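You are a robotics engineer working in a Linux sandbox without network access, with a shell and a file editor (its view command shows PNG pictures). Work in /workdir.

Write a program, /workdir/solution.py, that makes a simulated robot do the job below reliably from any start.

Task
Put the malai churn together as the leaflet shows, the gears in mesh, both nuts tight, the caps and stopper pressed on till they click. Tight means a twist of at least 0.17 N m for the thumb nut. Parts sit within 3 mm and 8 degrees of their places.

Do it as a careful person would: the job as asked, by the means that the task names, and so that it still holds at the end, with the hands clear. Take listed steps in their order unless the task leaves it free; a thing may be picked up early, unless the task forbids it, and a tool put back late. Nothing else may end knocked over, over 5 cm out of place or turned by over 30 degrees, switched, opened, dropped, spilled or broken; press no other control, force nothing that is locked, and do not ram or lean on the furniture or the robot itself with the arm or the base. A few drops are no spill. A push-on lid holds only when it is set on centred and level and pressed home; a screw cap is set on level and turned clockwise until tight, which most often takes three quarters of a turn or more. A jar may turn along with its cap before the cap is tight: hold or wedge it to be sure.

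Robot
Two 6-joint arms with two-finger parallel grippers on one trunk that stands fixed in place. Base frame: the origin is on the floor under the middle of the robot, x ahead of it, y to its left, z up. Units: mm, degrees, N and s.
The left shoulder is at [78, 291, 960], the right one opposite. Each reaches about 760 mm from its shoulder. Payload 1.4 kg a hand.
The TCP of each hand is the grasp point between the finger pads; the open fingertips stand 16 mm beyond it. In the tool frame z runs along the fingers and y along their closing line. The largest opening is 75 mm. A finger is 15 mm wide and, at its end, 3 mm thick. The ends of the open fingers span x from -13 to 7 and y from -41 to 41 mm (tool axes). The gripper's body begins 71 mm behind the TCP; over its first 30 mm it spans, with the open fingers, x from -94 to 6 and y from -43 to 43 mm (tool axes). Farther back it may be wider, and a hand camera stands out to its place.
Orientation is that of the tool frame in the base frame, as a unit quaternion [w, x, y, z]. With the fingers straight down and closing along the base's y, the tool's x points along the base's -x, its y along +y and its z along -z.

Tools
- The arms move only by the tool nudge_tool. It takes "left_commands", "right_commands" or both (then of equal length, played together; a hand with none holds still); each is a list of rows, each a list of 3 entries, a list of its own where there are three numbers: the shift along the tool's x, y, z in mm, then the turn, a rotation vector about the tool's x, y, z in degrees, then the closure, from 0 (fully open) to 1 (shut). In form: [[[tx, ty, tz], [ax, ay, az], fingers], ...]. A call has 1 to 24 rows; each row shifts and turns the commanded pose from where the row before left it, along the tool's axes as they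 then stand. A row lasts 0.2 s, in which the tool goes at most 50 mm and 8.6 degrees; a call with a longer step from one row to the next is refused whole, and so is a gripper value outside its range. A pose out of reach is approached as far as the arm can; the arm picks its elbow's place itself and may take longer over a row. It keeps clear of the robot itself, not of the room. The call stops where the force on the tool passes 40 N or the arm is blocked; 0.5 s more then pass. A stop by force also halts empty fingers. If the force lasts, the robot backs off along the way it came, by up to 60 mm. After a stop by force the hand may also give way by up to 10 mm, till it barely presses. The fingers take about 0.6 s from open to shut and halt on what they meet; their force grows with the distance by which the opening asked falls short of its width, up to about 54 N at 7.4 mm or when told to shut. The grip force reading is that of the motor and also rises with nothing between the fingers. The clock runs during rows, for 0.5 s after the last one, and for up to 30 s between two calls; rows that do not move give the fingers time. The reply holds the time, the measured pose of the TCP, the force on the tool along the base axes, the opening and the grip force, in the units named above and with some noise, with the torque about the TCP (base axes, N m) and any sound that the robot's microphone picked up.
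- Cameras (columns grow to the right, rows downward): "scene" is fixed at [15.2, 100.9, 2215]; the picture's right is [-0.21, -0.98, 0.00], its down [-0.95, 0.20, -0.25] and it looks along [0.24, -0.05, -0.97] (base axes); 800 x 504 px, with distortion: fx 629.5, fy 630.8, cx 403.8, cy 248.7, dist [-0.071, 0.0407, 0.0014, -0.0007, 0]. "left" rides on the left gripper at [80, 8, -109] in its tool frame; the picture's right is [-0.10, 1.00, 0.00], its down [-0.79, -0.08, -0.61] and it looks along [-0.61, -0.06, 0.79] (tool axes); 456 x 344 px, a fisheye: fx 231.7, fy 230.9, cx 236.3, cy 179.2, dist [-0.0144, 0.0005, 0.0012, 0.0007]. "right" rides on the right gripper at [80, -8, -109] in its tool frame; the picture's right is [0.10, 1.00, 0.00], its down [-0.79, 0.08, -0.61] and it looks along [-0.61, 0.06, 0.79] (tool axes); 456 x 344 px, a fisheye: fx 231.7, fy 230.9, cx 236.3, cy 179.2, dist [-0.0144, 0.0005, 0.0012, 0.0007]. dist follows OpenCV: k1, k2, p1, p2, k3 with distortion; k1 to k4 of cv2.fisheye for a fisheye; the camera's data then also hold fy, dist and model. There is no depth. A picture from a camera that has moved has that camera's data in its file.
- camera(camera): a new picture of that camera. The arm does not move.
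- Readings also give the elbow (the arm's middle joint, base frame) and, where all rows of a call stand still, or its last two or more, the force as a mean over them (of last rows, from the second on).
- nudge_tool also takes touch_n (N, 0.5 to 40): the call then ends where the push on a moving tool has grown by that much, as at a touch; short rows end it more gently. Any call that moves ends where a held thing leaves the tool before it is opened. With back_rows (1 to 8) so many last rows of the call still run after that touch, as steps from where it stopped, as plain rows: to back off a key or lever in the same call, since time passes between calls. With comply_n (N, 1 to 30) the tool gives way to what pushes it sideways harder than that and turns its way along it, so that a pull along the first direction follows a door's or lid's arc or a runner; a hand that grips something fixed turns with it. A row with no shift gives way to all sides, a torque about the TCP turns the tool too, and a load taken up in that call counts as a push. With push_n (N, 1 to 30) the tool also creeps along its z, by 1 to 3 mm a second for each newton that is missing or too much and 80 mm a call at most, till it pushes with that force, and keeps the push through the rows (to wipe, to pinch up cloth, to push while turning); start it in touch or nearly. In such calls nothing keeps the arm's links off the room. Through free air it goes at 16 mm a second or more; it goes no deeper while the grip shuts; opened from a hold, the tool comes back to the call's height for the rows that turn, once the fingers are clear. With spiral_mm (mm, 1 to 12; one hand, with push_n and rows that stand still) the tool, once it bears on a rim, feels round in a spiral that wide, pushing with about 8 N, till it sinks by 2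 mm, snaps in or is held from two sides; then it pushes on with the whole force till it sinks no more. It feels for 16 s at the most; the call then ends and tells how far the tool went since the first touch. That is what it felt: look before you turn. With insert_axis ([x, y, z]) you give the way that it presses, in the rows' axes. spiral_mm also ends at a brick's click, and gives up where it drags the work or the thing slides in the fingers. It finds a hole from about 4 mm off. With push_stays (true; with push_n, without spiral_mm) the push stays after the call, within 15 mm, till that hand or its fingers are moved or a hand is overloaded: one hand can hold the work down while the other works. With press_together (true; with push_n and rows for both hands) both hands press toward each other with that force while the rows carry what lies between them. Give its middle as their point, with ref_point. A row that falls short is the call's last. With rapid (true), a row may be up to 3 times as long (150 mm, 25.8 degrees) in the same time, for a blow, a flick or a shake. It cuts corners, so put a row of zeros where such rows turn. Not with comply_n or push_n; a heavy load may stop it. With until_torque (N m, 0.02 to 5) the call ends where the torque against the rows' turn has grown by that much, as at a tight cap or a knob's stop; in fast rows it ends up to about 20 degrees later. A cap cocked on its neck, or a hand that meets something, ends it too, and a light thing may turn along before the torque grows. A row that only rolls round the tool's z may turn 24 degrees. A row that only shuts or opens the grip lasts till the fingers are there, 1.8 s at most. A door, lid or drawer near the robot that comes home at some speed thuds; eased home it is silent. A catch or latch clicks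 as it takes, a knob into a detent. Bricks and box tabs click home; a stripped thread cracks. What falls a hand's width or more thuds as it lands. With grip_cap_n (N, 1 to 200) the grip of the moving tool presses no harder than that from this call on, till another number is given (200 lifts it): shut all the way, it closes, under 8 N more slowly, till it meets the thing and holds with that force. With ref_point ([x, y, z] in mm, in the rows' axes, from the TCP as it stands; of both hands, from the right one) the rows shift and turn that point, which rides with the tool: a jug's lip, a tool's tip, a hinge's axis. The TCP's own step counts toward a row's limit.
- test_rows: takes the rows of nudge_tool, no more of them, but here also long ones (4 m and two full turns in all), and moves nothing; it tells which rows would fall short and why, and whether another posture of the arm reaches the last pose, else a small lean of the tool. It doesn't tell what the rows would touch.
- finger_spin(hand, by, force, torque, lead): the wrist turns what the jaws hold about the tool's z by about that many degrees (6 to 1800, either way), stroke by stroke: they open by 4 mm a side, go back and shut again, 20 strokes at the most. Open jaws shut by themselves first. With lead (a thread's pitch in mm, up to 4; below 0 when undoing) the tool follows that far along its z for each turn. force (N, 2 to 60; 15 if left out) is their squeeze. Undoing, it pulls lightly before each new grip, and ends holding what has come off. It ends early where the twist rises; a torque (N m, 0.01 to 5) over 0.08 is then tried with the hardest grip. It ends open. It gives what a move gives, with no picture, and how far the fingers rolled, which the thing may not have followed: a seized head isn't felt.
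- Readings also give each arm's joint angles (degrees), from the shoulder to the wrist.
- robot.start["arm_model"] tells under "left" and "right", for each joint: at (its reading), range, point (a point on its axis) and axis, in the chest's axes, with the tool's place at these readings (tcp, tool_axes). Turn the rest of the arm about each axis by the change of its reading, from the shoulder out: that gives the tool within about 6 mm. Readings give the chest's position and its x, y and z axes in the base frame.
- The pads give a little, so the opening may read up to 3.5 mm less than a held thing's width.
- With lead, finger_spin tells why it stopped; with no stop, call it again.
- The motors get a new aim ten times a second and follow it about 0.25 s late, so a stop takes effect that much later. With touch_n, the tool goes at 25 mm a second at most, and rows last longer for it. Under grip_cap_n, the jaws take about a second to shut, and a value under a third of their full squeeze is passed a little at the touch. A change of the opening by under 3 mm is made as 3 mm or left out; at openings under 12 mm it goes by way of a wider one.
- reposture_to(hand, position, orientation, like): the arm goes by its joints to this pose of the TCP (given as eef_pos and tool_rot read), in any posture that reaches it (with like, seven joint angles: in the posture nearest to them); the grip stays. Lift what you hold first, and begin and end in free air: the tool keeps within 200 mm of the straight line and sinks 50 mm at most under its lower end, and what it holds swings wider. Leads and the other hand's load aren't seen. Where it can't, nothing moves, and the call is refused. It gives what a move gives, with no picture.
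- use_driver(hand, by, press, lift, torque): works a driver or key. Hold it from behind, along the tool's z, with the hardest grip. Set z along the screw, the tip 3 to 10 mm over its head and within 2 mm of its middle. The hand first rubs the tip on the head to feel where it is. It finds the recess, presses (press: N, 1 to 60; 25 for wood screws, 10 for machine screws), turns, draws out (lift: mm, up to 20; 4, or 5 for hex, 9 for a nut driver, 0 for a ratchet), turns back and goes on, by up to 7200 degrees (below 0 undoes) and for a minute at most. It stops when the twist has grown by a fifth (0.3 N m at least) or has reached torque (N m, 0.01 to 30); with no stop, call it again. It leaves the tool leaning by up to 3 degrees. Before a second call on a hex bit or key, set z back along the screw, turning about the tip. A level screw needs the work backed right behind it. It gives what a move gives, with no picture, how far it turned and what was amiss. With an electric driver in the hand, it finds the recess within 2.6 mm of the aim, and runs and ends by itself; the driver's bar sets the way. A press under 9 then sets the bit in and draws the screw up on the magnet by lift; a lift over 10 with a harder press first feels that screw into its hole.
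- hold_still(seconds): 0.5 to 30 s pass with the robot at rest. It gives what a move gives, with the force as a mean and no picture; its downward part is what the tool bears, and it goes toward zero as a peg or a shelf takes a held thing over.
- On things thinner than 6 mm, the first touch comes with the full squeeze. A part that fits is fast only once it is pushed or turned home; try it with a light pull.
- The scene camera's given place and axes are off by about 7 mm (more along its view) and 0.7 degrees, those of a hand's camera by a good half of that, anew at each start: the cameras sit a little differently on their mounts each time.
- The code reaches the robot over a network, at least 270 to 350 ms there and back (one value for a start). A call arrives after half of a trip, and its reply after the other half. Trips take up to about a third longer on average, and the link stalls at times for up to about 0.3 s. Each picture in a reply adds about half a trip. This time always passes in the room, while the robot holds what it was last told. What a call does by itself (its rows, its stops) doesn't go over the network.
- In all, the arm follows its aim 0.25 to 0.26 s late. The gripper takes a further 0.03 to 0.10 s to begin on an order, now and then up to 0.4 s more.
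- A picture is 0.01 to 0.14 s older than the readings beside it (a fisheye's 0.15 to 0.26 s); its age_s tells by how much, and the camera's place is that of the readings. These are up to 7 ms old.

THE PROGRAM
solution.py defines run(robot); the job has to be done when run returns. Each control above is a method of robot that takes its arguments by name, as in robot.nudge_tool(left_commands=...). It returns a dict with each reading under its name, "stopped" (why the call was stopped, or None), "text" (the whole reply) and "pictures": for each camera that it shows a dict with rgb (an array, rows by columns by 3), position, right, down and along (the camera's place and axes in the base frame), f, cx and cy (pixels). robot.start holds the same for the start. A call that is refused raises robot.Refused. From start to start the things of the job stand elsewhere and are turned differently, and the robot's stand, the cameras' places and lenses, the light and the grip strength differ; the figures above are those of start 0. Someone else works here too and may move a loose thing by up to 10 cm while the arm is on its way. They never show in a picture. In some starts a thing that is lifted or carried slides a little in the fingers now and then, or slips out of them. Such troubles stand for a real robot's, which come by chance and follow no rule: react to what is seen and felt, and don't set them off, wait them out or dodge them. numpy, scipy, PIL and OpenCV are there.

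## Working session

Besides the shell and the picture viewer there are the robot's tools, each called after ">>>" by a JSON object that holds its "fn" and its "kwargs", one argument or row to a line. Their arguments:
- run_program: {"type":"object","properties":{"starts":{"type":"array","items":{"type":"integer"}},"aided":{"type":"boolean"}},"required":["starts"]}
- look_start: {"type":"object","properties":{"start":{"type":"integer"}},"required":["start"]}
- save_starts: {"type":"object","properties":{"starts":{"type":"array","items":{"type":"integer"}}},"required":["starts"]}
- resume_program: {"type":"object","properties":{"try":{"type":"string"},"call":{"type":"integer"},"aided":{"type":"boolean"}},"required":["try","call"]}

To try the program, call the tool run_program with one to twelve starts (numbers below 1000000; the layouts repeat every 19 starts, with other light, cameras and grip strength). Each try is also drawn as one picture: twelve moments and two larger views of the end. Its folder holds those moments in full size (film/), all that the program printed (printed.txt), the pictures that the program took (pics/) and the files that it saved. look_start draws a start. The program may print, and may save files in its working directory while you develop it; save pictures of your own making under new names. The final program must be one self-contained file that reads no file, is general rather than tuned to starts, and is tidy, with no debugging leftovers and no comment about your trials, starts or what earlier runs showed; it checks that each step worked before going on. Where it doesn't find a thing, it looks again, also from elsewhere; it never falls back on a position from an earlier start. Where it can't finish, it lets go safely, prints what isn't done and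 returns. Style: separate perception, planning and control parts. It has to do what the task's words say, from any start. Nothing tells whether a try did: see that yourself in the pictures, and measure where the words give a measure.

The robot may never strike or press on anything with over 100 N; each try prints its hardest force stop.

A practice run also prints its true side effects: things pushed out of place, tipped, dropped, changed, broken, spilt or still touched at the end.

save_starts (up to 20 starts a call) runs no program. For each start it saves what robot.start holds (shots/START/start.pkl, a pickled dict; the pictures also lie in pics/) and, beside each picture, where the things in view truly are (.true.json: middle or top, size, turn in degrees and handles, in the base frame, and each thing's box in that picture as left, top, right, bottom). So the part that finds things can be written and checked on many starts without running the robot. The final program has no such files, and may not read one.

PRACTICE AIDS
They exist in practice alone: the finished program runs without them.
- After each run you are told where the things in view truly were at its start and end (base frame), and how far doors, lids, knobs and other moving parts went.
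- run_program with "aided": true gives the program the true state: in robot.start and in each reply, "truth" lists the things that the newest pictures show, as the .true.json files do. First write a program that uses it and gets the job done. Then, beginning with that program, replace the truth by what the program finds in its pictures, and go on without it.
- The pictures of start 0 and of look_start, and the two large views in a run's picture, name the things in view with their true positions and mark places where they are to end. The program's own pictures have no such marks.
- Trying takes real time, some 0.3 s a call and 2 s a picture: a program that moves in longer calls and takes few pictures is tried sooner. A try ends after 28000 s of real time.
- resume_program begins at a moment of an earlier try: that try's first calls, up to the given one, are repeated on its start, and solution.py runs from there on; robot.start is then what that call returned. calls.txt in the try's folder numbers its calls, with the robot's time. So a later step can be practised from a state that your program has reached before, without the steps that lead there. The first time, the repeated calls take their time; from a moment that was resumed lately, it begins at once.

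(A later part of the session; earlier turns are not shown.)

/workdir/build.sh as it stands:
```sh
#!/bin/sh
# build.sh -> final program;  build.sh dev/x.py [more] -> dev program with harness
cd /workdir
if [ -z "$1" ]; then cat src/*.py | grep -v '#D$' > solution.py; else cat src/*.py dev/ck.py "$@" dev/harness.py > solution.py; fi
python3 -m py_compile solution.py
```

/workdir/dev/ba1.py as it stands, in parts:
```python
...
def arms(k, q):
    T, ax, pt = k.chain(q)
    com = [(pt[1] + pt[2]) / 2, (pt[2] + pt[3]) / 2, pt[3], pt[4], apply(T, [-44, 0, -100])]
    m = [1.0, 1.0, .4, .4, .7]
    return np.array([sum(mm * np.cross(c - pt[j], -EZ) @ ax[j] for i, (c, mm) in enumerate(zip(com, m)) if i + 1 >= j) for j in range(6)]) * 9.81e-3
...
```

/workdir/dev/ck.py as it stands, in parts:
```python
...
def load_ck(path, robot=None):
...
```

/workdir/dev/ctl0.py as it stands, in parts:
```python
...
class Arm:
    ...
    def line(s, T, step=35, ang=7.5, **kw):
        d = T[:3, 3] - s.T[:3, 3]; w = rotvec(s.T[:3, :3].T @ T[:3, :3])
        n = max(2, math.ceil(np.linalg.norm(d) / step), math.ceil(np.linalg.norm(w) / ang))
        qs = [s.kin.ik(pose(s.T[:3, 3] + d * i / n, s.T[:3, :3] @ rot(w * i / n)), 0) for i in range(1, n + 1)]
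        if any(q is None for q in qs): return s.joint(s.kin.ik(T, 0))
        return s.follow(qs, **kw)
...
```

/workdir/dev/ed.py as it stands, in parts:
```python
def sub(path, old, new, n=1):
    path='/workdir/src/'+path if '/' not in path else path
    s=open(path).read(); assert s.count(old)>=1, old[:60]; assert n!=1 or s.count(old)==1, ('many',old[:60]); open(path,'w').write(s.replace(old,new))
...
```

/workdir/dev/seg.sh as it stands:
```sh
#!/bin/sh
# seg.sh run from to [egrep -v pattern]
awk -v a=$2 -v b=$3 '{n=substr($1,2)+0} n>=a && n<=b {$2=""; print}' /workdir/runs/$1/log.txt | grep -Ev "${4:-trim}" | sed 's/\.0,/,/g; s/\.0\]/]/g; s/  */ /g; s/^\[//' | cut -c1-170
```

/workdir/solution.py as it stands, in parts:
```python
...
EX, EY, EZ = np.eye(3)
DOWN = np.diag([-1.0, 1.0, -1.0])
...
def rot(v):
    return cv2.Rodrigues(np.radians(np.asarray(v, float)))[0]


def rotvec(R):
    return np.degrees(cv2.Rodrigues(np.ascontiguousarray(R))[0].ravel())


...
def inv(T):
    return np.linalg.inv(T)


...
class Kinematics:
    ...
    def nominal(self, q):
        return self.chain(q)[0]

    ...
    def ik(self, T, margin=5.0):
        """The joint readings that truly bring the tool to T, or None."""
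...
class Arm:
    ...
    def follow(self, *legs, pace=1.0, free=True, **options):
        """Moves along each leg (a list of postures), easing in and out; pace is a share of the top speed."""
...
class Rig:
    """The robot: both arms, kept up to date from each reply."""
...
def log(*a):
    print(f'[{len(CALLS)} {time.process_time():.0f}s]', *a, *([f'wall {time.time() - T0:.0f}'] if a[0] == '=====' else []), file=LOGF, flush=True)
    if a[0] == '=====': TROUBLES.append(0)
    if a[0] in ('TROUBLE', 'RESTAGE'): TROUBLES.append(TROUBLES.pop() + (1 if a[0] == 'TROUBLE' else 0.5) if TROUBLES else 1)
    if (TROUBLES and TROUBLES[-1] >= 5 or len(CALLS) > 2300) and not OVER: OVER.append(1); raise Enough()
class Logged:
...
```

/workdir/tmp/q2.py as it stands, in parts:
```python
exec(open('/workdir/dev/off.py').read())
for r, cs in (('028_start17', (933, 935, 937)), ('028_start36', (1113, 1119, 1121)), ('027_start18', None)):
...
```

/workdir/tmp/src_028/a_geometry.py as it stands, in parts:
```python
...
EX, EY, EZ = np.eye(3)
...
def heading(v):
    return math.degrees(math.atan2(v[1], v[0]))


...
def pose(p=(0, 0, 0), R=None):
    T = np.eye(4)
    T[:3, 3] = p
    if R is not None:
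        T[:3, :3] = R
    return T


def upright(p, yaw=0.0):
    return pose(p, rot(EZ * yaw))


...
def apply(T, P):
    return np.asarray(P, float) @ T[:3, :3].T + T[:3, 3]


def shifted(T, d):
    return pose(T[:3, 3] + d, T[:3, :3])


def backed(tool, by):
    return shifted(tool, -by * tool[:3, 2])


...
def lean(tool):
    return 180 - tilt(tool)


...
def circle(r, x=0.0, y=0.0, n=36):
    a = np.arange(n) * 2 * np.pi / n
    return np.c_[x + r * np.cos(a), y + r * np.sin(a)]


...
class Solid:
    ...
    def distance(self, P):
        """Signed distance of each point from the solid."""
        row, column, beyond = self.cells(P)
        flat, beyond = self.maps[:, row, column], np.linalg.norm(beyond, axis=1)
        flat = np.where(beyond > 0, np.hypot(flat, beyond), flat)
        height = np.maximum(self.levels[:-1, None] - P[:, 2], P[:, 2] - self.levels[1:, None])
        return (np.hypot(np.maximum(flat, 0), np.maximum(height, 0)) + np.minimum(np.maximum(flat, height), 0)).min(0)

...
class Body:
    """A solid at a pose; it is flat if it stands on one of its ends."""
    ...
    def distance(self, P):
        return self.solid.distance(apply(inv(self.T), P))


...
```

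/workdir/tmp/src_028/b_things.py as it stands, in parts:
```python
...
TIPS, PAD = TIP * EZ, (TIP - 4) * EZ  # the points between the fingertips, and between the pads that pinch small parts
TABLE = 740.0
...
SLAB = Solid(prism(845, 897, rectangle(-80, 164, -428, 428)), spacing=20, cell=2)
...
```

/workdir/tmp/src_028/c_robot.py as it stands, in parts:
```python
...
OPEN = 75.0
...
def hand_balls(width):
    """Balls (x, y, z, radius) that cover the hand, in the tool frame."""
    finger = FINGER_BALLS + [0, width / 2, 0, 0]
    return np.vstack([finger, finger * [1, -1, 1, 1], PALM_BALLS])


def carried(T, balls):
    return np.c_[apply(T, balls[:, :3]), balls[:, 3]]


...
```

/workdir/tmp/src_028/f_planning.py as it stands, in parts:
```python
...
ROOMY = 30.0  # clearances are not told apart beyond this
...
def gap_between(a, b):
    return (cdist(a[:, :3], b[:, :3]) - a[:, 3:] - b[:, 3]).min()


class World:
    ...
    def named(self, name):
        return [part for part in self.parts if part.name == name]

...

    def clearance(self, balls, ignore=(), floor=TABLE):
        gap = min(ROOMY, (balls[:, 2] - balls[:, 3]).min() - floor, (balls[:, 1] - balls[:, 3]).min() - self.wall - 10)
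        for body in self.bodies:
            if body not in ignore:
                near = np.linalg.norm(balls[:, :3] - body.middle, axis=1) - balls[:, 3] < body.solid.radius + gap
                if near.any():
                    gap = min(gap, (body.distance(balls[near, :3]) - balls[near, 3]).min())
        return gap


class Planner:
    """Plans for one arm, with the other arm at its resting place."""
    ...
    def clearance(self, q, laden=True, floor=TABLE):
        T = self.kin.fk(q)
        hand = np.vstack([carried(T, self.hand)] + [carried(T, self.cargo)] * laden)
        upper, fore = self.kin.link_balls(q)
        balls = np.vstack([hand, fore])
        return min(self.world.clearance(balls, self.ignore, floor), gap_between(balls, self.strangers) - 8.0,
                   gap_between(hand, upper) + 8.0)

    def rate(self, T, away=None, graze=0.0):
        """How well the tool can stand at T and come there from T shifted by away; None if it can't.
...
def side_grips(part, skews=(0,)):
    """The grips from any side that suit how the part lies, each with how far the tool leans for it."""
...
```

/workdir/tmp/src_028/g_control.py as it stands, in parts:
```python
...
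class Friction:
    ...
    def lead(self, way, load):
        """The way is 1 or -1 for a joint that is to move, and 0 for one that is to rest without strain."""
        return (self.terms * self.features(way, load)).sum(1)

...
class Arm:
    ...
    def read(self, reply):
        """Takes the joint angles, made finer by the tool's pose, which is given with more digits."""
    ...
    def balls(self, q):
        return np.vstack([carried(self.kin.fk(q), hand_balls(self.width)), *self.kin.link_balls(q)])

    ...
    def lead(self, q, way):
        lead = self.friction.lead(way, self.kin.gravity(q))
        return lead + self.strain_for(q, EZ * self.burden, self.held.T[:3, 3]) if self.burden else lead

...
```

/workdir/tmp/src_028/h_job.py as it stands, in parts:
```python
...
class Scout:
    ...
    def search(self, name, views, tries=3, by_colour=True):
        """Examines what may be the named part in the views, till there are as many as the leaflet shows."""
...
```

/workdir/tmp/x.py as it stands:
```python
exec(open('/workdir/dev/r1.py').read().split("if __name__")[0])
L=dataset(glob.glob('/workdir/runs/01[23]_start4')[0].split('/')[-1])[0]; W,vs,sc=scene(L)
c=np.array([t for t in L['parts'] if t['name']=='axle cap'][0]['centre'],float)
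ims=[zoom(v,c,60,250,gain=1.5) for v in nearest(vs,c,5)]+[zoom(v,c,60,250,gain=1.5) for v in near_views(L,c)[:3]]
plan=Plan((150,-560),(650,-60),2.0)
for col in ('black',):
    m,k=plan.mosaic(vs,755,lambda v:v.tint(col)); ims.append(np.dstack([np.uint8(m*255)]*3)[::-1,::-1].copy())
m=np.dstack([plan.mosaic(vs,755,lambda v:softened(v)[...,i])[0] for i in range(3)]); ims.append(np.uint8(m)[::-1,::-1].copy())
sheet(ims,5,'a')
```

>>> {"fn": "run_program", "kwargs": {
  "starts": [17],
  "aided": true
}}

```text
start 17: the program ran to its end; ended at 241 s after 702 calls; force stops 0; side effects: none; picture: runs/029_start17/film.png
truly, at the start (base frame, mm): churn pot middle [251.0, 104.0, 792.0], turned -125.0 degrees; churn spindle middle [243.0, 377.0, 810.0], turned -80.0 degrees; churn paddle middle [188.0, 441.0, 759.0], turned 28.0 degrees; churn paddle middle [233.0, 560.0, 759.0], turned 126.0 degrees; paddle spacer middle [323.0, 348.0, 754.0], turned -94.0 degrees; churn lid middle [388.0, 530.0, 769.0], turned -166.0 degrees; brass bush middle [298.0, -166.0, 757.0], turned 61.0 degrees; small gear middle [331.0, -107.0, 759.0], turned -142.0 degrees; thrust ring middle [245.0, -77.0, 752.0], turned -72.0 degrees; crank gear middle [411.0, -132.0, 771.0], turned -139.0 degrees; axle cap middle [418.0, -215.0, 757.0], turned -91.0 degrees; spindle cap middle [167.0, -162.0, 747.0], turned -100.0 degrees; filler stopper middle [305.0, -216.0, 758.0], turned -95.0 degrees; thumb nut middle [257.0, -145.0, 757.0], turned -107.0 degrees; thumb nut middle [456.0, -250.0, 757.0], turned 39.0 degrees; gear board middle [340.0, -153.0, 745.0], turned -95.0 degrees
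truly, at the end (base frame, mm): churn pot middle [251.0, 104.0, 792.0], turned -125.0 degrees; churn spindle middle [243.0, 377.0, 810.0], turned -80.0 degrees; churn paddle middle [188.0, 441.0, 759.0], turned 28.0 degrees; churn paddle middle [233.0, 560.0, 759.0], turned 126.0 degrees; paddle spacer middle [323.0, 348.0, 754.0], turned -94.0 degrees; churn lid middle [388.0, 530.0, 769.0], turned -166.0 degrees; brass bush middle [298.0, -166.0, 757.0], turned 61.0 degrees; small gear middle [331.0, -107.0, 759.0], turned -142.0 degrees; thrust ring middle [245.0, -77.0, 752.0], turned -72.0 degrees; crank gear middle [411.0, -132.0, 771.0], turned -139.0 degrees; axle cap middle [418.0, -215.0, 757.0], turned -91.0 degrees; spindle cap middle [167.0, -162.0, 747.0], turned -100.0 degrees; filler stopper middle [305.0, -216.0, 758.0], turned -95.0 degrees; thumb nut middle [257.0, -145.0, 757.0], turned -107.0 degrees; thumb nut middle [456.0, -250.0, 757.0], turned 39.0 degrees; paddle board middle [320.0, 461.0, 754.0], turned -80.0 degrees
```

```bash
cd /workdir; head -20 runs/029_start17/log.txt | cut -c1-420; cat > tmp/q3.py <<'EOF'
exec(open('/workdir/dev/off.py').read())
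import re, collections
out = pickle.load(open('/workdir/runs/029_start17/probe.pkl', 'rb'))
print(collections.Counter(re.sub(r'[\d.]+', '#', o[3])[:200] for o in out).most_common(8))
EOF
python3 tmp/q3.py | cut -c1-1800
```

```text
[3 0s] left hand would fall short: row 3 (row 3: the arm would meet the robot's body; short by 42.0 mm and 0.0 degrees; no clear posture reaches the last pose from here)
[4 0s] left hand would fall short: row 3 (row 3: the arm would meet the robot's body; short by 99.0 mm and 0.0 degrees; no clear posture reaches the last pose from here)
[5 0s] left hand would fall short: row 1, 3 (row 1: joint 4 at its end (1 is at the shoulder); short by 7.0 mm and 3.0 degrees; no clear posture reaches the last pose from here)
[353 2s] right hand would fall short: row 3 (row 3: the arm would meet the robot's body; short by 86.0 mm and 0.0 degrees; no clear posture reaches the last pose from here)
[354 2s] right hand would fall short: row 1, 2, 3 (row 1: joint 4 at its end (1 is at the shoulder); short by 145.0 mm and 46.0 degrees; no clear posture reaches the last pose from here)
[355 2s] right hand would fall short: row 3 (row 3: the arm would meet the robot's body; short by 64.0 mm and 0.0 degrees; no clear posture reaches the last pose from here)
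[("left hand would fall short: row # (row #: the arm would meet the robot's body; short by # mm and # degrees; no clear posture reaches the last pose from here)", 155), ("right hand would fall short: row # (row #: the arm would meet the robot's body; short by # mm and # degrees; no clear posture reaches the last pose from here)", 143), ('right hand would fall short: row #, #, # (row #: joint # at its end (# is at the shoulder); short by # mm and # degrees; no clear posture reaches the last pose from here)', 133), ('left hand would fall short: row #, #, # (row #: joint # at its end (# is at the shoulder); short by # mm and # degrees; no clear posture reaches the last pose from here)', 99), ('left hand would fall short: row #, # (row #: joint # at its end (# is at the shoulder); short by # mm and # degrees; no clear posture reaches the last pose from here)', 86), ('right hand would fall short: row #, # (row #: joint # at its end (# is at the shoulder); short by # mm and # degrees; no clear posture reaches the last pose from here)', 62), ('left hand would fall short: row #, #, # (row #: joint # at its end (# is at the shoulder); short by # mm and # degrees; no clear posture reaches the last pose from here; it does with the tool turned b', 6), ('right hand would fall short: row #, #, # (row #: joint # at its end (# is at the shoulder); short by # mm and # degrees; no clear posture reaches the last pose from here; it does with the tool turned ', 5)]
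```

```bash
cd /workdir; cat > tmp/q3.py <<'EOF'
exec(open('/workdir/dev/off.py').read())
import re, collections
out = pickle.load(open('/workdir/runs/029_start17/probe.pkl', 'rb'))
slab = Body('slab', SLAB, pose()); D = []
for hand, A, cl, t in out:
    m = re.search(r"short: row 3 \(row 3: the arm would meet the robot's body; short by ([\d.]+) mm and 0.0", t)
    if m: D.append((hand, shifted(A, -EX * (170 - float(m.group(1)))), cl))
print(len(D)); pickle.dump(D, open('/workdir/tmp/slab.pkl', 'wb'))
rows = []
for hand, T, cl in D:
    o = []
    for w in (75, 40, 0):
        hb = hand_balls(w); b = carried(T, hb); d = slab.distance(b[:, :3]) - b[:, 3]; i = d.argmin(); o.append((d[i], hb[i]))
    rows.append((o, T, cl, hand))
for cl in (0.0, 0.7):
  for k in range(3): print(cl, k, np.percentile([r[0][k][0] for r in rows if r[2] == cl], [0, 5, 25, 50, 75, 95, 100]).round(1))
by = collections.defaultdict(list)
for o, T, cl, hand in rows: by[tuple(o[0][1].round().astype(int).tolist())].append(o[0][0])
for k in sorted(by, key=lambda k: (k[2], k[0], k[1])): print(k, len(by[k]), np.percentile(by[k], [0, 50, 100]).round(1))
EOF
python3 tmp/q3.py | cut -c1-200
```

```text
301
0.0 0 [-51.1 -42.6 -23.3  -5.8   0.2   8.5  15.6]
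0.0 1 [-51.1 -42.6 -23.3  -4.   11.7  15.5  27.4]
0.0 2 [-51.1 -42.6 -23.3  -0.6  12.1  19.6  28.2]
0.7 0 [-53.  -48.2 -21.5  -7.4   0.8   9.4  31.1]
0.7 1 [-53.  -48.2 -21.5  -2.5   9.3  17.4  37.1]
0.7 2 [-53.  -48.2 -21.5  -1.9  12.4  19.9  37.1]
(40, 0, -118, 18) 1 [-22. -22. -22.]
(80, 0, -116, 28) 162 [-53.  -21.2  15.4]
(-80, -30, -88, 20) 10 [-3.8  8.2 15.6]
(-80, 30, -88, 20) 5 [ 2.3  9.6 12.2]
(-8, 30, -88, 20) 1 [13. 13. 13.]
(-81, -52, -64, 13) 32 [-16.   -2.1   8.8]
(-81, 52, -64, 13) 42 [-15.1  -1.1   7.9]
(-56, -52, -64, 13) 1 [-3.9 -3.9 -3.9]
(-56, 52, -64, 13) 1 [2. 2. 2.]
(-43, -52, -64, 13) 1 [10.3 10.3 10.3]
(-43, 52, -64, 13) 1 [31.1 31.1 31.1]
(-30, -52, -64, 13) 1 [-2.6 -2.6 -2.6]
(-30, 52, -64, 13) 1 [6.3 6.3 6.3]
(-18, -52, -64, 13) 1 [3.9 3.9 3.9]
(-5, -52, -64, 13) 11 [-3.9  1.3  6.1]
(-5, 52, -64, 13) 16 [-3.   3.4 18. ]
(-67, -51, -51, 12) 3 [-15.7  -9.7  -4.5]
(-67, 51, -51, 12) 2 [-4.3 -2.6 -0.9]
(-54, -51, -51, 12) 1 [-3.4 -3.4 -3.4]
(-54, 51, -51, 12) 1 [-3.3 -3.3 -3.3]
(-4, -51, -51, 12) 2 [0.1 0.4 0.8]
(-4, 51, -51, 12) 5 [-3.7  0.   6.8]
```

```bash
cd /workdir; cat > tmp/q4.py <<'EOF'
import pickle, numpy as np
from scipy.optimize import least_squares
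np.set_printoptions(precision=1, suppress=True, linewidth=180)
D = pickle.load(open('/workdir/tmp/slab.pkl', 'rb')); Ts = np.array([d[1] for d in D])
def box(P, x=164., z0=845., z1=897.):
    dx, dz = P[..., 0] - x, np.maximum(z0 - P[..., 2], P[..., 2] - z1)
    return np.hypot(np.maximum(dx, 0), np.maximum(dz, 0)) + np.minimum(np.maximum(dx, dz), 0)
def gaps(B):
    P = np.einsum('nij,kj->nki', Ts[:, :3, :3], B[:, :3]) + Ts[:, None, :3, 3]
    return box(P) - B[:, 3]
rng = np.random.default_rng(0)
def expand(p, K):
    B = p.reshape(K, 4); return np.vstack([B, B * [1, -1, 1, 1]])
for K in (1, 2, 3, 4, 5):
    best = None
    for t in range(40):
        p0 = np.c_[rng.uniform(-80, 0, K), rng.uniform(0, 45, K), rng.uniform(-170, -20, K), rng.uniform(15, 45, K)].ravel()
        r = least_squares(lambda p: gaps(expand(p, K)).min(1), p0, loss='soft_l1', f_scale=1.5)
        if best is None or r.cost < best.cost: best = r
    g = gaps(expand(best.x, K)); print(K, round(best.cost), np.percentile(g.min(1), [0, 5, 25, 50, 75, 95, 100]), best.x.reshape(K, 4).tolist().__repr__()[:0], np.bincount(g.argmin(1) % K)); print(best.x.reshape(K, 4))
EOF
python3 tmp/q4.py
```

```text
1 3253 [-19.6 -13.7  -5.6  -0.1   5.1  30.5  61.3]  [301]
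[[-40.8   8.7 -80.3  72.2]]
2 2051 [-17.7 -12.8  -5.6   0.1   4.   11.9  24.6]  [ 47 254]
[[  87.1  -24.4 -166.3   21.6]
 [ -42.2   11.8  -80.5   69.3]]
3 1485 [-37.3  -7.2  -2.8  -0.    3.   11.   27.9]  [139  68  94]
[[ -10.2   43.5  -72.8   27.9]
 [  62.2    9.7 -208.3   67. ]
 [ -81.1   50.   -84.2   19.6]]
4 1386 [-14.4  -6.   -2.8  -0.1   3.3  12.2  24.8]  [ 11  62  94 134]
[[  -9.9  127.3   36.3   18.6]
 [  95.4   59.8 -114.5  -19.3]
 [ -81.1   50.   -84.2   19.6]
 [ -10.6   43.1  -72.4   28.2]]
5 1197 [-33.6  -5.4  -2.4  -0.    2.5   8.7  22.7]  [  0 110  29  68  94]
[[ -62.4   74.8 -143.9  -30.9]
 [  -9.7   49.1  -73.7   22.8]
 [  91.6   42.3  -55.1  -20.5]
 [  61.3   -0.7 -212.7   72.6]
 [ -81.1   50.   -84.2   19.7]]
```

```bash
cd /workdir; cat > dev/x1.py <<'EOF'
import re
def run(robot):
    rig = Rig(robot); rng = np.random.default_rng(2); out = []
    for arm in rig.arms: arm.follow([arm.home])
    def ask(arm, poses):
        rows, U = [], arm.kin.nominal(arm.aim)
        for V in poses:
            step = inv(U) @ V; rows.append([step[:3, 3].tolist(), rotvec(step[:3, :3]).tolist(), 0.5]); U = V
        t = robot.test_rows(**{arm.hand + '_commands': rows})['text']
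        m = re.search(r"\(row (\d+): the arm would meet the robot's body; short by ([\d.]+) mm", t)
        return (int(m.group(1)) - 1, float(m.group(2))) if m else (None, t)
    for arm in rig.arms:
        side = 1 if arm.hand == 'left' else -1
        n = 0
        for trial in range(20000):
            R = rot(EZ * rng.uniform(-180, 180)); a = rng.uniform(0, 55); d = rng.uniform(-80, 80)
            R = rot(rot(EZ * d) @ EY * a) @ R @ DOWN
            A = pose([300, side * rng.uniform(-200, 200), rng.uniform(745, 790)], R)
            save = arm.kin.errors; arm.kin.errors = 0 * save
            qs = [arm.kin.ik(T, 4.0) for T in [shifted(A, EZ * 120)] + [shifted(A, -EX * k) for k in (0, 60, 120, 160)]]
            arm.kin.errors = save
            if any(q is None for q in qs): continue
            way = [arm.kin.nominal(arm.aim + (qs[0] - arm.aim) * k / 4) for k in (1, 2, 3, 4)] + [A]
            try:
                k, short = ask(arm, way + [shifted(A, -EX * 170)])
                if k != 5: continue
                x0 = 170 - short - 4
                k, short = ask(arm, way + [shifted(A, -EX * (x0 + j)) for j in range(19)])
            except robot.Refused as e: log('refused', e); continue
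            if n < 5: log(k, short)
            if k is None or k <= 5: continue
            out.append((arm.hand, shifted(A, -EX * (x0 + k - 5.5)), k)); n += 1
            if n == 400: break
    pickle.dump(out, open('probe.pkl', 'wb'))
EOF
./build.sh dev/x1.py; sed -i 's/len(CALLS) > 2300/len(CALLS) > 9300/' solution.py
```

```text
(no output)
```

>>> {"fn": "run_program", "kwargs": {
  "starts": [17],
  "aided": true
}}

```text
start 17: the program ran to its end; ended at 544 s after 1604 calls; force stops 0; side effects: none; picture: runs/030_start17/film.png
truly, at the start (base frame, mm): churn pot middle [251.0, 104.0, 792.0], turned -125.0 degrees; churn spindle middle [243.0, 377.0, 810.0], turned -80.0 degrees; churn paddle middle [188.0, 441.0, 759.0], turned 28.0 degrees; churn paddle middle [233.0, 560.0, 759.0], turned 126.0 degrees; paddle spacer middle [323.0, 348.0, 754.0], turned -94.0 degrees; churn lid middle [388.0, 530.0, 769.0], turned -166.0 degrees; brass bush middle [298.0, -166.0, 757.0], turned 61.0 degrees; small gear middle [331.0, -107.0, 759.0], turned -142.0 degrees; thrust ring middle [245.0, -77.0, 752.0], turned -72.0 degrees; crank gear middle [411.0, -132.0, 771.0], turned -139.0 degrees; axle cap middle [418.0, -215.0, 757.0], turned -91.0 degrees; spindle cap middle [167.0, -162.0, 747.0], turned -100.0 degrees; filler stopper middle [305.0, -216.0, 758.0], turned -95.0 degrees; thumb nut middle [257.0, -145.0, 757.0], turned -107.0 degrees; thumb nut middle [456.0, -250.0, 757.0], turned 39.0 degrees; gear board middle [340.0, -153.0, 745.0], turned -95.0 degrees
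truly, at the end (base frame, mm): churn pot middle [251.0, 104.0, 792.0], turned -125.0 degrees; churn spindle middle [243.0, 377.0, 810.0], turned -80.0 degrees; churn paddle middle [188.0, 441.0, 759.0], turned 28.0 degrees; churn paddle middle [233.0, 560.0, 759.0], turned 126.0 degrees; paddle spacer middle [323.0, 348.0, 754.0], turned -94.0 degrees; churn lid middle [388.0, 530.0, 769.0], turned -166.0 degrees; brass bush middle [298.0, -166.0, 757.0], turned 61.0 degrees; small gear middle [331.0, -107.0, 759.0], turned -142.0 degrees; thrust ring middle [245.0, -77.0, 752.0], turned -72.0 degrees; crank gear middle [411.0, -132.0, 771.0], turned -139.0 degrees; axle cap middle [418.0, -215.0, 757.0], turned -91.0 degrees; spindle cap middle [167.0, -162.0, 747.0], turned -100.0 degrees; filler stopper middle [305.0, -216.0, 758.0], turned -95.0 degrees; thumb nut middle [257.0, -145.0, 757.0], turned -107.0 degrees; thumb nut middle [456.0, -250.0, 757.0], turned 39.0 degrees; paddle board middle [320.0, 461.0, 754.0], turned -80.0 degrees
```

```bash
cd /workdir; cat > tmp/q4.py <<'EOF'
import pickle, numpy as np, collections
from scipy.optimize import least_squares
np.set_printoptions(precision=1, suppress=True, linewidth=180)
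D = pickle.load(open('/workdir/runs/030_start17/probe.pkl', 'rb')); Ts = np.array([d[1] for d in D]); print(len(D), np.bincount([d[2] for d in D]))
def box(P, x=164., z0=845., z1=897.):
    dx, dz = P[..., 0] - x, np.maximum(z0 - P[..., 2], P[..., 2] - z1)
    return np.hypot(np.maximum(dx, 0), np.maximum(dz, 0)) + np.minimum(np.maximum(dx, dz), 0)
def gaps(B, e=()):
    P = np.einsum('nij,kj->nki', Ts[:, :3, :3], B[:, :3]) + Ts[:, None, :3, 3]
    return box(P, *e) - B[:, 3]
rng = np.random.default_rng(0)
def expand(p, K):
    B = p.reshape(K, 4); return np.vstack([B, B * [1, -1, 1, 1]])
prev = np.zeros(0)
for K in (1, 2, 3, 4, 5, 6, 7):
    best = None
    for t in range(25):
        new = np.r_[rng.uniform(-85, 70), rng.uniform(0, 45), rng.uniform(-170, -20), rng.uniform(15, 40)]
        p0 = np.r_[prev, new]
        if t % 3 == 0 and K > 1: j = rng.integers(K - 1); p0[4 * j:4 * j + 4] = np.r_[rng.uniform(-85, 70), rng.uniform(0, 45), rng.uniform(-170, -20), rng.uniform(15, 40)]
        r = least_squares(lambda p: gaps(expand(p, K)).min(1), p0, loss='soft_l1', f_scale=0.7, max_nfev=80)
        if best is None or r.cost < best.cost: best = r
    prev = best.x
    g = gaps(expand(best.x, K)); print(K, round(best.cost), np.percentile(g.min(1), [0, 5, 25, 50, 75, 95, 100]), np.bincount(g.argmin(1) % K))
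    if K > 3: print(best.x.reshape(K, 4))
EOF
time python3 tmp/q4.py
```

```text
800 [  0   0   0   0   0   0   0   0   0   3  55 189 114 115 122 130  62   9   0   1]
1 4822 [-26.8 -13.9  -6.2  -0.1   5.2  33.8  65.3] [800]
2 3068 [-19.9 -12.1  -4.3   0.    3.9  17.6  34.8] [684 116]
3 2276 [-17.9 -10.6  -4.1   0.1   3.1   9.9  30.1] [524 109 167]
4 1837 [-14.3  -6.5  -2.6  -0.    3.1  11.1  32.5] [248 116 163 273]
[[ -73.7   39.5  -76.6   27.7]
 [  81.1   -0.  -169.    25.2]
 [  94.2   53.6  -64.4  -18. ]
 [ -17.5   41.8  -75.3   30. ]]
5 1689 [-14.2  -6.2  -2.6   0.1   2.8   9.3  32. ] [244 115 130 274  37]
[[ -74.4   40.5  -76.9   26.6]
 [  81.2    0.  -168.7   24.9]
 [  99.6   59.9  -63.9  -20. ]
 [ -18.5   39.9  -74.9   31.9]
 [  38.6   21.4  -23.8   22.1]]
6 1601 [-14.1  -6.1  -2.1  -0.    2.8   9.   33. ] [245 114 145 233  63]
[[ -74.9   40.9  -77.1   26.1]
 [  78.5   -0.  -169.4   26.5]
 [  92.8   65.8  -70.8  -21.4]
 [ -16.4   45.2  -77.6   26.4]
 [   2.7    4.    20.4   78.6]
 [ 194.1  128.8    3.8 -189.5]]
7 1531 [-14.5  -5.8  -2.   -0.    2.6   8.6  29.3] [232  19 144 228  63   0 114]
[[ -77.7   45.   -75.    21.1]
 [ -72.    38.2 -151.2   30.5]
 [  94.1   65.9  -70.7  -21.5]
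 [ -15.6   45.9  -77.3   25.5]
 [   1.9    2.3   22.2   80.7]
 [ 194.1  128.8    3.8 -189.5]
 [  77.8    0.  -170.4   27.5]]
real	1m37.445s
user	3m8.944s
sys	0m1.434s
```

```bash
cd /workdir; cat > tmp/q5.py <<'EOF'
import pickle, numpy as np, collections, cv2
from scipy.optimize import least_squares
np.set_printoptions(precision=1, suppress=True, linewidth=180)
D = pickle.load(open('/workdir/runs/030_start17/probe.pkl', 'rb')); Ts = np.array([d[1] for d in D])
def box(P, x=164., z0=845., z1=897.):
    dx, dz = P[..., 0] - x, np.maximum(z0 - P[..., 2], P[..., 2] - z1)
    return np.hypot(np.maximum(dx, 0), np.maximum(dz, 0)) + np.minimum(np.maximum(dx, dz), 0)
B = np.array([[-73.7, 39.5, -76.6, 27.7], [81.1, 0, -169, 25.2], [94.2, 53.6, -64.4, -18], [-17.5, 41.8, -75.3, 30]]); B = np.vstack([B, B * [1, -1, 1, 1]])
P = np.einsum('nij,kj->nki', Ts[:, :3, :3], B[:, :3]) + Ts[:, None, :3, 3]
g = box(P) - B[:, 3]; k = g.argmin(1); C = P[np.arange(len(P)), k]; r = g.min(1)
im = np.full((900, 1400, 3), 255, np.uint8)
cols = [(255, 0, 0), (0, 160, 0), (0, 0, 255), (200, 0, 200)]
for c, rr, kk, d in zip(C, r, k, D):
    cv2.circle(im, (int(700 + c[1] * 2.2), int(220 - rr * 10)), 3, cols[kk % 4], -1 if d[0] == 'left' else 1)
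    cv2.circle(im, (int((c[2] - 790) * 6), int(680 - rr * 10)), 3, cols[kk % 4], -1 if kk < 4 else 1)
for y in (220, 680): cv2.line(im, (0, y), (1400, y), (0, 0, 0))
cv2.imwrite('/workdir/tmp/res.png', im)
L = pickle.load(open('/workdir/runs/030_start17/log.pkl', 'rb')); print(L['start']['arm_model']['right']['range'])
EOF
python3 tmp/q5.py
```

```text
[[-148.0, 173.0], [-88.0, 118.0], [0.0, 0.0], [2.0, 175.0], [-88.0, 88.0], [2.0, 178.0], [-118.0, 118.0]]
```

View /workdir/tmp/res.png

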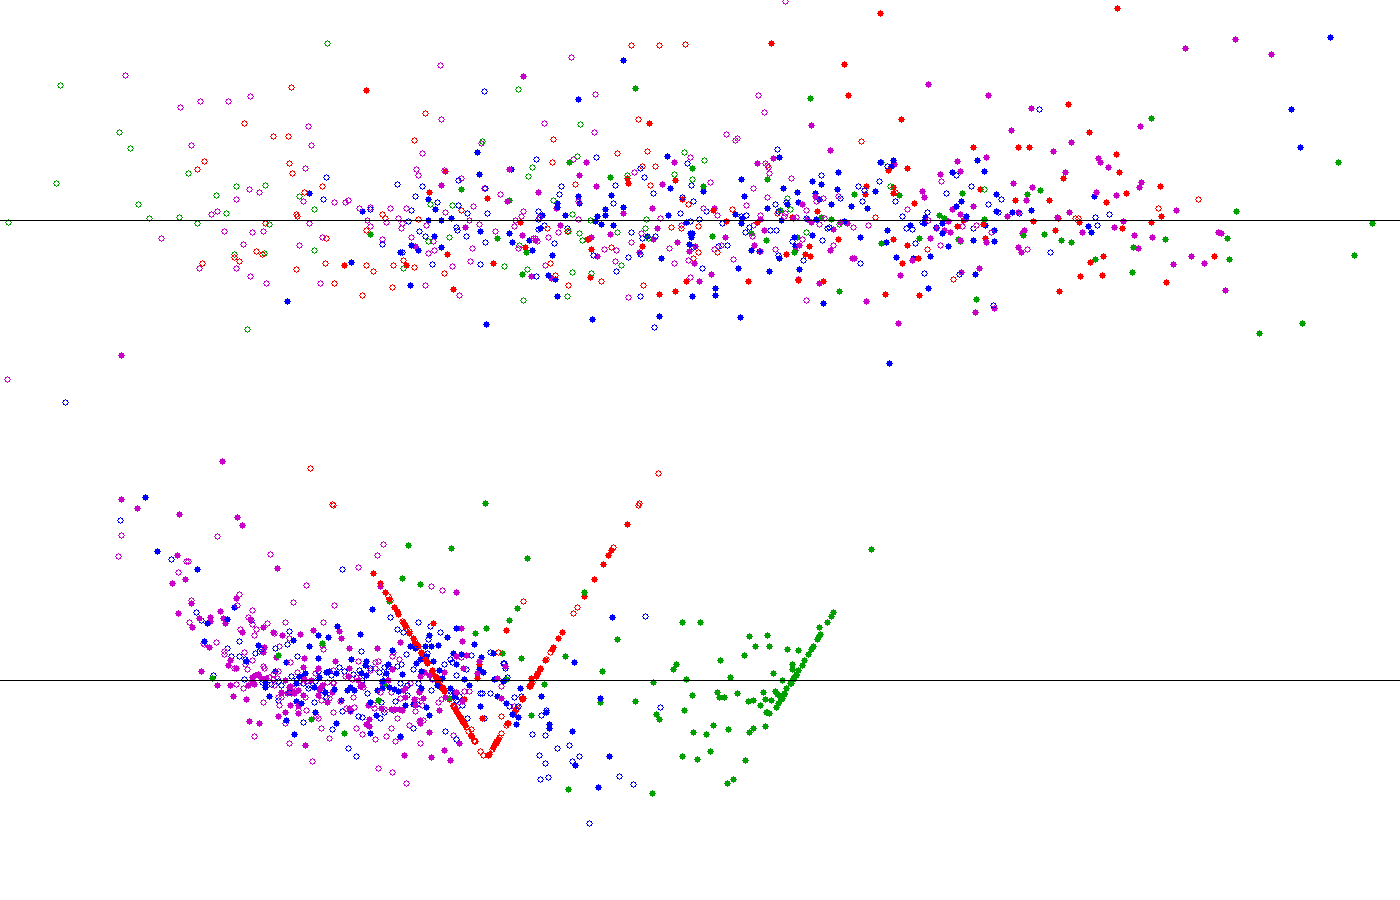

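```bash
cd /workdir; cat > tmp/q6.py <<'EOF'
exec(open('/workdir/dev/off.py').read())
job = load_ck('/workdir/runs/028_start17/ck_927.pkl', None)
world = job.world; part = world.named('spindle cap')[0]
part.T = upright([165.5, -162.5, 740], 0)
B = np.array([[-73.7, 39.5, -76.6, 27.7], [81.1, 0, -169, 25.2], [94.2, 53.6, -64.4, -18], [-17.5, 41.8, -75.3, 30]]); B = np.vstack([B, B * [1, -1, 1, 1]])
slab = world.fixtures[0]
def own(arm, q):
    b = carried(arm.kin.nominal(q), B); return (slab.distance(b[:, :3]) - b[:, 3]).min()
print(world.front, part.T[:3, 3])
for arm in job.rig.arms:
    for skew in (0, 20, 27, 34, 41, 48):
        res = []
        grips = list(side_grips(part, (skew, -skew) if skew else (0,)))
        P = Planner(world, arm, 30, [part])
        for grip, ln in grips:
            T = part.T @ grip.T
            r = P.rate(T, graze=0.5)
            if r is not None:
                q, qb = arm.kin.ik(T), arm.kin.ik(backed(T, 30))
                way = np.clip(2 * (q - qb), -1, 1)
                res.append((own(arm, q), own(arm, q + arm.lead(q, way)), own(arm, qb), ln, grip.cost, r, *q))
        res.sort(reverse=True)
        print(arm.hand, skew, len(grips), len(res))
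        for r in res[:3]: print('   ', np.round(r, 1))
EOF
time python3 tmp/q6.py
```

```text
150.0 [ 165.5 -162.5  740. ]
left 0 1368 0
left 20 2448 0
left 27 1567 1
    [ -2.9  -7.9  13.7  33.1   7.4   0.5  61.5  68.6  57.3  69.9  58.  108.6]
left 34 1316 3
    [-13.8 -18.9   1.3  35.3   9.8   5.5  65.1  66.5  55.7  54.7  52.7 -15.5]
    [-14.6 -19.4   0.6  35.3   8.8   5.   65.   65.7  57.5  53.8  52.7 -15.5]
    [-15.4 -19.9  -0.2  35.3   9.8   4.6  65.   64.9  59.2  52.9  52.7 -15.6]
left 41 229 0
left 48 122 0
right 0 1368 0
right 20 2448 0
right 27 1567 10
    [ -3.2  -7.7  14.5  33.1   7.4   4.7  37.2  39.7 121.   49.   68.2 -24.6]
    [-12.4 -14.3   2.8  33.1   8.4   4.5  43.6  41.6 117.5  52.7  72.4 -32.5]
    [-13.3 -15.5   2.1  33.1   7.4   5.4  43.4  41.2 118.2  52.5  72.5 -32.7]
right 34 1316 42
    [  6.5   2.8  25.2  38.8   9.8   3.3  23.5  40.8 125.1  52.5  73.2  70.9]
    [ -0.8  -2.3   8.8  35.3   9.8   4.5  31.8  36.5 125.7  44.5  60.7 -33. ]
    [ -0.9  -5.4  22.1  38.8   9.8   4.4  33.3  42.6 119.1  52.4  63.9 -29.3]
right 41 229 6
    [  -2.2   -5.8   17.1   54.7   11.2    3.    20.    36.5  130.8   51.5   43.  -102.8]
    [ -2.8  -7.3  16.7  49.2  11.2   6.   25.   35.  129.6  50.   47.6 -90.4]
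    [-10.6 -14.7   5.2  49.2  11.2   6.3  19.7  30.5 137.3  39.4  42.9 -79.1]
right 48 122 4
    [ -2.1  -5.3  15.6  59.2  12.6   3.4  14.8  38.8 131.8  50.4  38.  -98.9]
    [ -3.6  -6.5  13.8  59.2  11.6   2.   15.3  38.9 132.2  49.4  37.6 -98.3]
    [-14.9 -17.4  -2.8  59.2  12.6   3.7   9.1  33.5 141.7  36.   32.8 -86.5]
real	0m14.385s
user	0m14.435s
sys	0m0.123s
```

```bash
cd /workdir; cat > tmp/q7.py <<'EOF'
exec(open('/workdir/dev/off.py').read())
job = load_ck('/workdir/runs/028_start17/ck_927.pkl', None)
world = job.world; part = world.named('spindle cap')[0]
B = np.array([[-73.7, 39.5, -76.6, 27.7], [81.1, 0, -169, 25.2], [94.2, 53.6, -64.4, -18], [-17.5, 41.8, -75.3, 30]]); B = np.vstack([B, B * [1, -1, 1, 1]])
slab = world.fixtures[0]
def own(arm, q):
    b = carried(arm.kin.nominal(q), B); return (slab.distance(b[:, :3]) - b[:, 3]).min()
print(world.boards[1].T[:3, 3], heading(world.boards[1].T[:3, 0]))
for x in (165.5, 178, 190):
  part.T = upright([x, -162.5, 740], 0)
  for arm in job.rig.arms:
    P = Planner(world, arm, 25, [part]); S = Planner(world, arm, 0, [part])
    for skew in (0, 10, 20, 30, 40, 'drag'):
        res = []
        for yaw in range(0, 360, 10):
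            for pitch in range(-60, 61, 6):
              for sk in ((skew, -skew) if skew != 'drag' else (-50, -40, -30, 30, 40, 50)):
                R = rot(EZ * yaw) @ rot(EY * pitch) @ rot(EX * sk) @ DOWN
                if R[0, 2] > -0.3: continue
                if skew == 'drag': T = pose(apply(part.T, [0, 0, 15.1]) - R @ TIPS, R)
                else: T = pose(apply(part.T, [0, 0, 9 + abs(sk) / 15]) - R @ (13 * EZ), R)
                q = arm.kin.ik(T)
                if q is None or own(arm, q) < -5: continue
                c = (S if skew == 'drag' else P).clearance(q, False)
                if c > -1.2: res.append((own(arm, q), c, lean(T), yaw, pitch, sk, *q))
        res.sort(reverse=True)
        if res: print(x, arm.hand, skew, len(res), np.round(res[0], 0))
EOF
time python3 tmp/q7.py
```

```text
[ 339.37 -153.41  740.  ] -4.637649010086901
165.5 left 30 1 [ -0.  -0.  35.  60.  18.  30.  62.  74.  47.  79.  58. 108.]
165.5 left 40 6 [ -2.  -1.  52. 260. -36. -40.  62.  69.  56.  59.  36. -56.]
165.5 left drag 24 [ 13.   7.  50. 300.   0. -50.  60.  71.  56.  54.  38.  -4.]
165.5 right 30 1 [  1.  -1.  35. 300.  18. -30.  23.  37. 129.  48.  74.  73.]
165.5 right 40 24 [  6.  -1.  40.  60.   6.  40.  28.  38. 126.  45.  56. -40.]
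165.5 right drag 168 [ 27.  -1.  52. 290.  18. -50.  22.  52. 113.  67.  73.  75.]
178 left 30 1 [ -2.  -1.  50. 250. -42. -30.  62.  63.  65.  51.  38. -63.]
178 left 40 4 [  2.  -1.  43. 290. -18. -40.  61.  60.  72.  37.  46. -14.]
178 left drag 34 [ 22.   1.  51. 290. -12. -50.  59.  72.  52.  58.  37. -20.]
178 right 30 3 [  -1.   -1.   50.  100.  -42.   30.   20.   32.  134.   46.   45. -106.]
178 right 40 14 [  9.  -1.  40.  80.  -6.  40.  30.  38. 123.  50.  57. -62.]
178 right drag 256 [ 40.  -1.  52. 290.  18. -50.  21.  54. 110.  69.  74.  74.]
190 left drag 46 [ 26.   2.  52. 300. -18. -50.  57.  59.  78.  28.  37.  -7.]
190 right drag 342 [ 52.  -1.  52. 290.  18. -50.  20.  55. 107.  71.  74.  74.]
real	0m14.961s
user	0m14.970s
sys	0m0.104s
```

```bash
cd /workdir; cat dev/ed.py; cat > tmp/e11.py <<'EOF'
exec(open('/workdir/dev/ed.py').read())
sub(C, '''def carried(T, balls):''', '''OPEN_HAND = hand_balls(OPEN)[:-5]  # what the robot itself keeps clear of its body, however the fingers stand


def carried(T, balls):''')
sub(P, '''        return min(self.world.clearance(balls, self.ignore, floor), gap_between(balls, self.strangers) - 8.0,
                   gap_between(hand, upper) + 8.0)''', '''        return min(self.world.clearance(balls, self.ignore, floor), gap_between(balls, self.strangers) - 8.0,
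                   gap_between(hand, upper) + 8.0, self.world.body_clearance(carried(T, OPEN_HAND)))''')
sub(P, '''    def clearance(self, balls, ignore=(), floor=TABLE):''', '''    def body_clearance(self, balls):
        near = balls[balls[:, 0] - balls[:, 3] < SLAB.high[0] + ROOMY]
        return (SLAB.distance(near[:, :3]) - near[:, 3]).min(initial=ROOMY)

    def clearance(self, balls, ignore=(), floor=TABLE):''')
EOF
python3 tmp/e11.py; cat > tmp/q6.py <<'EOF'
exec(open('/workdir/dev/off.py').read())
B = np.array([[-73.7, 39.5, -76.6, 27.7], [81.1, 0, -169, 25.2], [94.2, 53.6, -64.4, -18], [-17.5, 41.8, -75.3, 30]]); B = np.vstack([B, B * [1, -1, 1, 1]])
for ckp in ('028_start17/ck_934', '028_start36/ck_1114'):
  job = load_ck(f'/workdir/runs/{ckp}.pkl', None)
  world = job.world; part = world.named('spindle cap')[0]
  slab = world.fixtures[0]
  def own(arm, q):
    b = carried(arm.kin.nominal(q), B); return (slab.distance(b[:, :3]) - b[:, 3]).min()
  print(world.front, part.T[:3, 3])
  for arm in job.rig.arms[1:]:
    for skew in (27, 34, 38, 41, 48):
        res = []
        grips = list(side_grips(part, (skew, -skew) if skew else (0,)))
        P = Planner(world, arm, 30, [part])
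        for grip, ln in grips:
            T = part.T @ grip.T
            r = P.rate(T, graze=2.5)
            if r is not None:
                q, qb = arm.kin.ik(T), arm.kin.ik(backed(T, 30))
                way = np.clip(2 * (q - qb), -1, 1)
                res.append((own(arm, q), own(arm, q + arm.lead(q, way)), world.body_clearance(carried(T, OPEN_HAND)), P.clearance(q), ln, grip.cost, r, *q))
        res.sort(reverse=True)
        print(arm.hand, skew, len(grips), len(res))
        for r in res[:4]: print('   ', np.round(r, 1))
EOF
time python3 tmp/q6.py
```

```text
def sub(path, old, new, n=1):
    path='/workdir/src/'+path if '/' not in path else path
    s=open(path).read(); assert s.count(old)>=1, old[:60]; assert n!=1 or s.count(old)==1, ('many',old[:60]); open(path,'w').write(s.replace(old,new))
def between(path, first, until, new):
    path='/workdir/src/'+path
    s=open(path).read(); assert s.count(first)==1,(s.count(first),first); a=s.index(first); b=s.index(until,a+1) if until else len(s); open(path,'w').write(s[:a]+new+s[b:])
A,B,C,D,S,P,G,J='a_geometry.py b_things.py c_robot.py d_perception.py e_survey.py f_planning.py g_control.py h_job.py'.split()
150.0 [ 164.11 -162.8   740.  ]
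right 27 1567 0
right 34 1316 5
    [  7.3   2.7   3.3  -2.2  38.8   8.8   2.5  23.5  41.1 124.9  52.6  74.   69.9]
    [  5.8   2.1   1.6  -1.1  38.8   9.8   3.1  24.1  40.8 125.1  52.6  73.6  70.4]
    [ -0.9  -5.5   0.6  -1.1  38.8   9.8   4.4  33.9  42.6 119.1  52.5  64.2 -29.7]
    [ -1.9  -6.5   2.2  -2.1  38.8   8.8   3.8  34.2  43.1 118.4  52.7  64.  -29.5]
right 38 718 5
    [  9.3   4.    6.5  -2.3  42.2  10.6   2.3  24.8  44.1 121.2  57.   74.3  70.1]
    [ -0.7  -5.3   5.6  -2.3  42.2  10.6   3.3  32.   44.8 117.5  54.8  61.8 -32.3]
    [ -1.    1.9   0.4  -1.2  39.1  10.6   3.9  30.4  39.1 123.6  47.5  58.5 -36.6]
    [ -1.4   0.5  -1.   -0.9  39.1   9.6   1.9  30.1  38.7 124.3  47.3  58.6 -36.9]
right 41 229 0
right 48 122 0
150.0 [ 164.03 -162.33  739.93]
right 27 1567 0
right 34 1316 7
    [  5.2   1.7   2.   -3.2  38.7   9.8   1.   20.7  40.4 127.1  50.6  72.5  72.3]
    [  3.9   0.6   0.5  -2.2  38.7   8.8   2.3  21.3  40.1 127.2  50.6  72.1  72.8]
    [  2.6  -0.8  -1.   -1.2  38.7   9.8   2.3  21.9  39.8 127.3  50.7  71.7  73.3]
    [  1.   -4.   -1.1  -2.6  38.7   9.8   2.6  38.6  44.8 115.2  55.7  66.9 -34. ]
right 38 718 6
    [  8.6   4.1   3.9  -2.3  42.1  10.6   2.3  22.6  43.2 123.4  55.1  72.3  72.8]
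    [  7.7   2.2  11.   -3.4  42.1   9.6   1.4  28.4  45.9 117.5  59.6  78.3  65.7]
    [  0.   -2.6  -2.8  -2.8  39.   10.6   1.8  34.5  40.7 120.4  51.3  61.3 -41.8]
    [ -0.3  -4.3   7.5  -2.3  42.1  10.6   3.6  29.7  43.9 119.4  52.5  60.1 -29.3]
right 41 229 0
right 48 122 0
real	0m12.442s
user	0m12.329s
sys	0m0.255s
```

```bash
cd /workdir; dev/seg.sh 028_start30 160 215 "trim" | cut -c1-200 | head -30; cat > tmp/q1.py <<'EOF'
import pickle, numpy as np
L = pickle.load(open('runs/028_start30/log.pkl','rb'))
for c in range(159, 178):
    name, kw, k = L['calls'][c-1]
    pot = [t for t in k.get('truth') or [] if 'pot' in t['name']]
    print(c, name, len(kw.get('left_commands', [])), k.get('left_eef_pos'), k.get('left_width'), k.get('left_ft_force'), np.round(np.sum([r[0] for r in kw.get('left_commands', [[[0,0,0]]])], 0)), pot and (pot[0]['centre'], pot[0].get('tilt')))
print(L['calls'][164][2]['text'][:500])
EOF
python3 tmp/q1.py
```

```text
160 taken 0.55 [-4.26 -0.38 0.05 0.33 -0.11 3.68] off grip [-2.72 -0.41 3.26 0.34 0.12 3.65] TRUE [482, 49, 792] yaw 140 tilt 0 err [-1.1 -0.7 0.7]
163 held 0.56 [-0.5 -0.59 1.37 0.58 -0.32 0.24] TRUE [415, 4, 814] yaw 139 tilt 2 err [-1.3 0. 0.1]
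165 !! stopped in row 4 (left hand): the force on the tool passed its limit at 40 N (the readings are from after the stop); the commanded pose is now the measured one Non
166 regained [-0.16 -0.01 -0.01 -0.02 -0.37 -0.05]
166 TROUBLE the left arm fell short: stopped in row 4 (left hand): the force on the tool passed its limit at 40 N (the readings are from after the stop); the commanded po
170 held 0.45 [-0.45 0.64 -0.53 -0.53 -0.29 0.08] TRUE [454, 43, 796] yaw 139 tilt 5 err [-1.3 0.3 -0.2]
172 put high -4.8 [-31.82 -12.3 0.55 -1.89 5.14 0.36] lean 8 [-7.6 -0.1 4.5]
194 regained [-0. -0.01 0.01 0.01 0. -0. ]
211 FOUND CHURN 0.62 TRUE [453, 38, 792] yaw 144 tilt 0 err [-1. 0.1 0.5]
211 POT [451.67 38.18 740.39] ('left', array([410., 0., 740.]))
212 regained [-0.03 0.04 -0.04 -0.1 0.02 -0.12]
215 confirm pot borne 0.65 alike 0.33 [ 0.6 -0.49 -0.08 -0.01 -0.07 -0.28] TRUE [453, 38, 792] yaw 144 tilt 0 err [-0.4 -0.4 0.5]
159 nudge_tool 1 [446.0, 4.5, 827.3] 4.8 [-2.5, 1.4, 4.5] [ 0. -0.  0.] ([482.0, 49.0, 792.0], 0)
160 camera 0 None None None [0 0 0] ([482.0, 49.0, 792.0], 0)
161 nudge_tool 9 [452.2, 10.0, 860.7] 4.8 [1.7, -1.3, -14.6] [ -47.   30. -113.] ([485.0, 52.0, 822.0], 1)
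162 nudge_tool 8 [377.7, -40.9, 852.4] 4.8 [11.4, -11.6, -11.1] [ 29. -95.   3.] ([414.0, 4.0, 814.0], 2)
163 camera 0 None None None [0 0 0] ([415.0, 4.0, 814.0], 2)
164 nudge_tool 7 [382.9, -39.9, 841.2] 4.8 [-8.3, 9.0, -10.9] [ 5. -0. 41.] ([416.0, 6.0, 805.0], 2)
165 nudge_tool 7 [378.6, -44.6, 829.6] 5.0 [-0.1, 1.1, -1.6] [ 42. -23.  46.] ([412.0, 3.0, 792.0], 0)
166 reposture_to 0 [378.9, -44.5, 829.7] 5.0 [-1.8, 1.3, -1.9] [0 0 0] ([413.0, 3.0, 792.0], 0)
167 nudge_tool 1 [378.8, -44.5, 829.7] 4.8 [-1.1, 3.0, -2.5] [0. 0. 0.] ([412.0, 3.0, 792.0], 0)
168 nudge_tool 7 [372.0, -40.6, 839.2] 4.8 [-5.5, 4.5, -12.8] [-13.   4. -49.] ([402.0, 4.0, 798.0], 3)
169 nudge_tool 15 [422.9, 2.1, 836.1] 4.8 [1.7, -5.0, 0.3] [-4. 78. 44.] ([454.0, 43.0, 796.0], 5)
170 camera 0 None None None [0 0 0] ([454.0, 43.0, 796.0], 5)
171 nudge_tool 7 [426.6, -3.7, 833.4] 4.7 [-13.9, 5.3, -0.7] [-14.   5.  10.] ([455.0, 40.0, 795.0], 3)
172 nudge_tool 8 [425.6, -4.0, 831.7] 4.7 [-7.6, -0.1, 4.5] [14.  3. 15.] ([455.0, 39.0, 795.0], 3)
173 nudge_tool 1 [424.5, -5.6, 832.8] 4.7 [-3.7, 1.6, -0.6] [  4. -25. -25.] ([455.0, 39.0, 795.0], 3)
174 nudge_tool 1 [423.7, -6.0, 832.9] 16.7 [-1.8, 1.2, 0.0] [-0. -0.  0.] ([453.0, 38.0, 792.0], 0)
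175 nudge_tool 8 [421.4, -1.6, 863.0] 16.7 [-0.6, -0.2, -3.3] [ -7.  -4. -55.] ([453.0, 38.0, 792.0], 0)
176 nudge_tool 16 [260.3, 336.2, 996.8] 16.7 [5.3, -0.5, 2.2] [ 272.  293. -135.] ([453.0, 38.0, 792.0], 0)
177 nudge_tool 9 [303.9, 292.5, 962.6] 16.7 [-6.1, 0.8, -1.3] [-65. -49.  33.] ([453.0, 38.0, 792.0], 0)
clock: 357.2
left_eef_pos: [378.6, -44.6, 829.6]
left_tool_rot: [0.083, 0.301, 0.95, -0.026]
left_ft_force: [-0.1, 1.1, -1.6]
left_wrist_torque: [-0.3, 0.26, -0.01]
left_width: 5.0
left_finger_force: 57.3
left_joint angles: [46.9, 50.7, 0.0, 65.3, 54.2, 92.1, 11.5]
left_elbow: [212.6, 136.0, 1126.9]
right_eef_pos: [263.5, -335.2, 999.7]
right_tool_rot: [-0.003, 0.089, 0.996, -0.001]
right_ft_force: [1.6, -0.5, -0.7]
right_wrist_torque: [0.0, 0.02, -0.05]
right_width: 75.0
right_finger_force: 0.2
```

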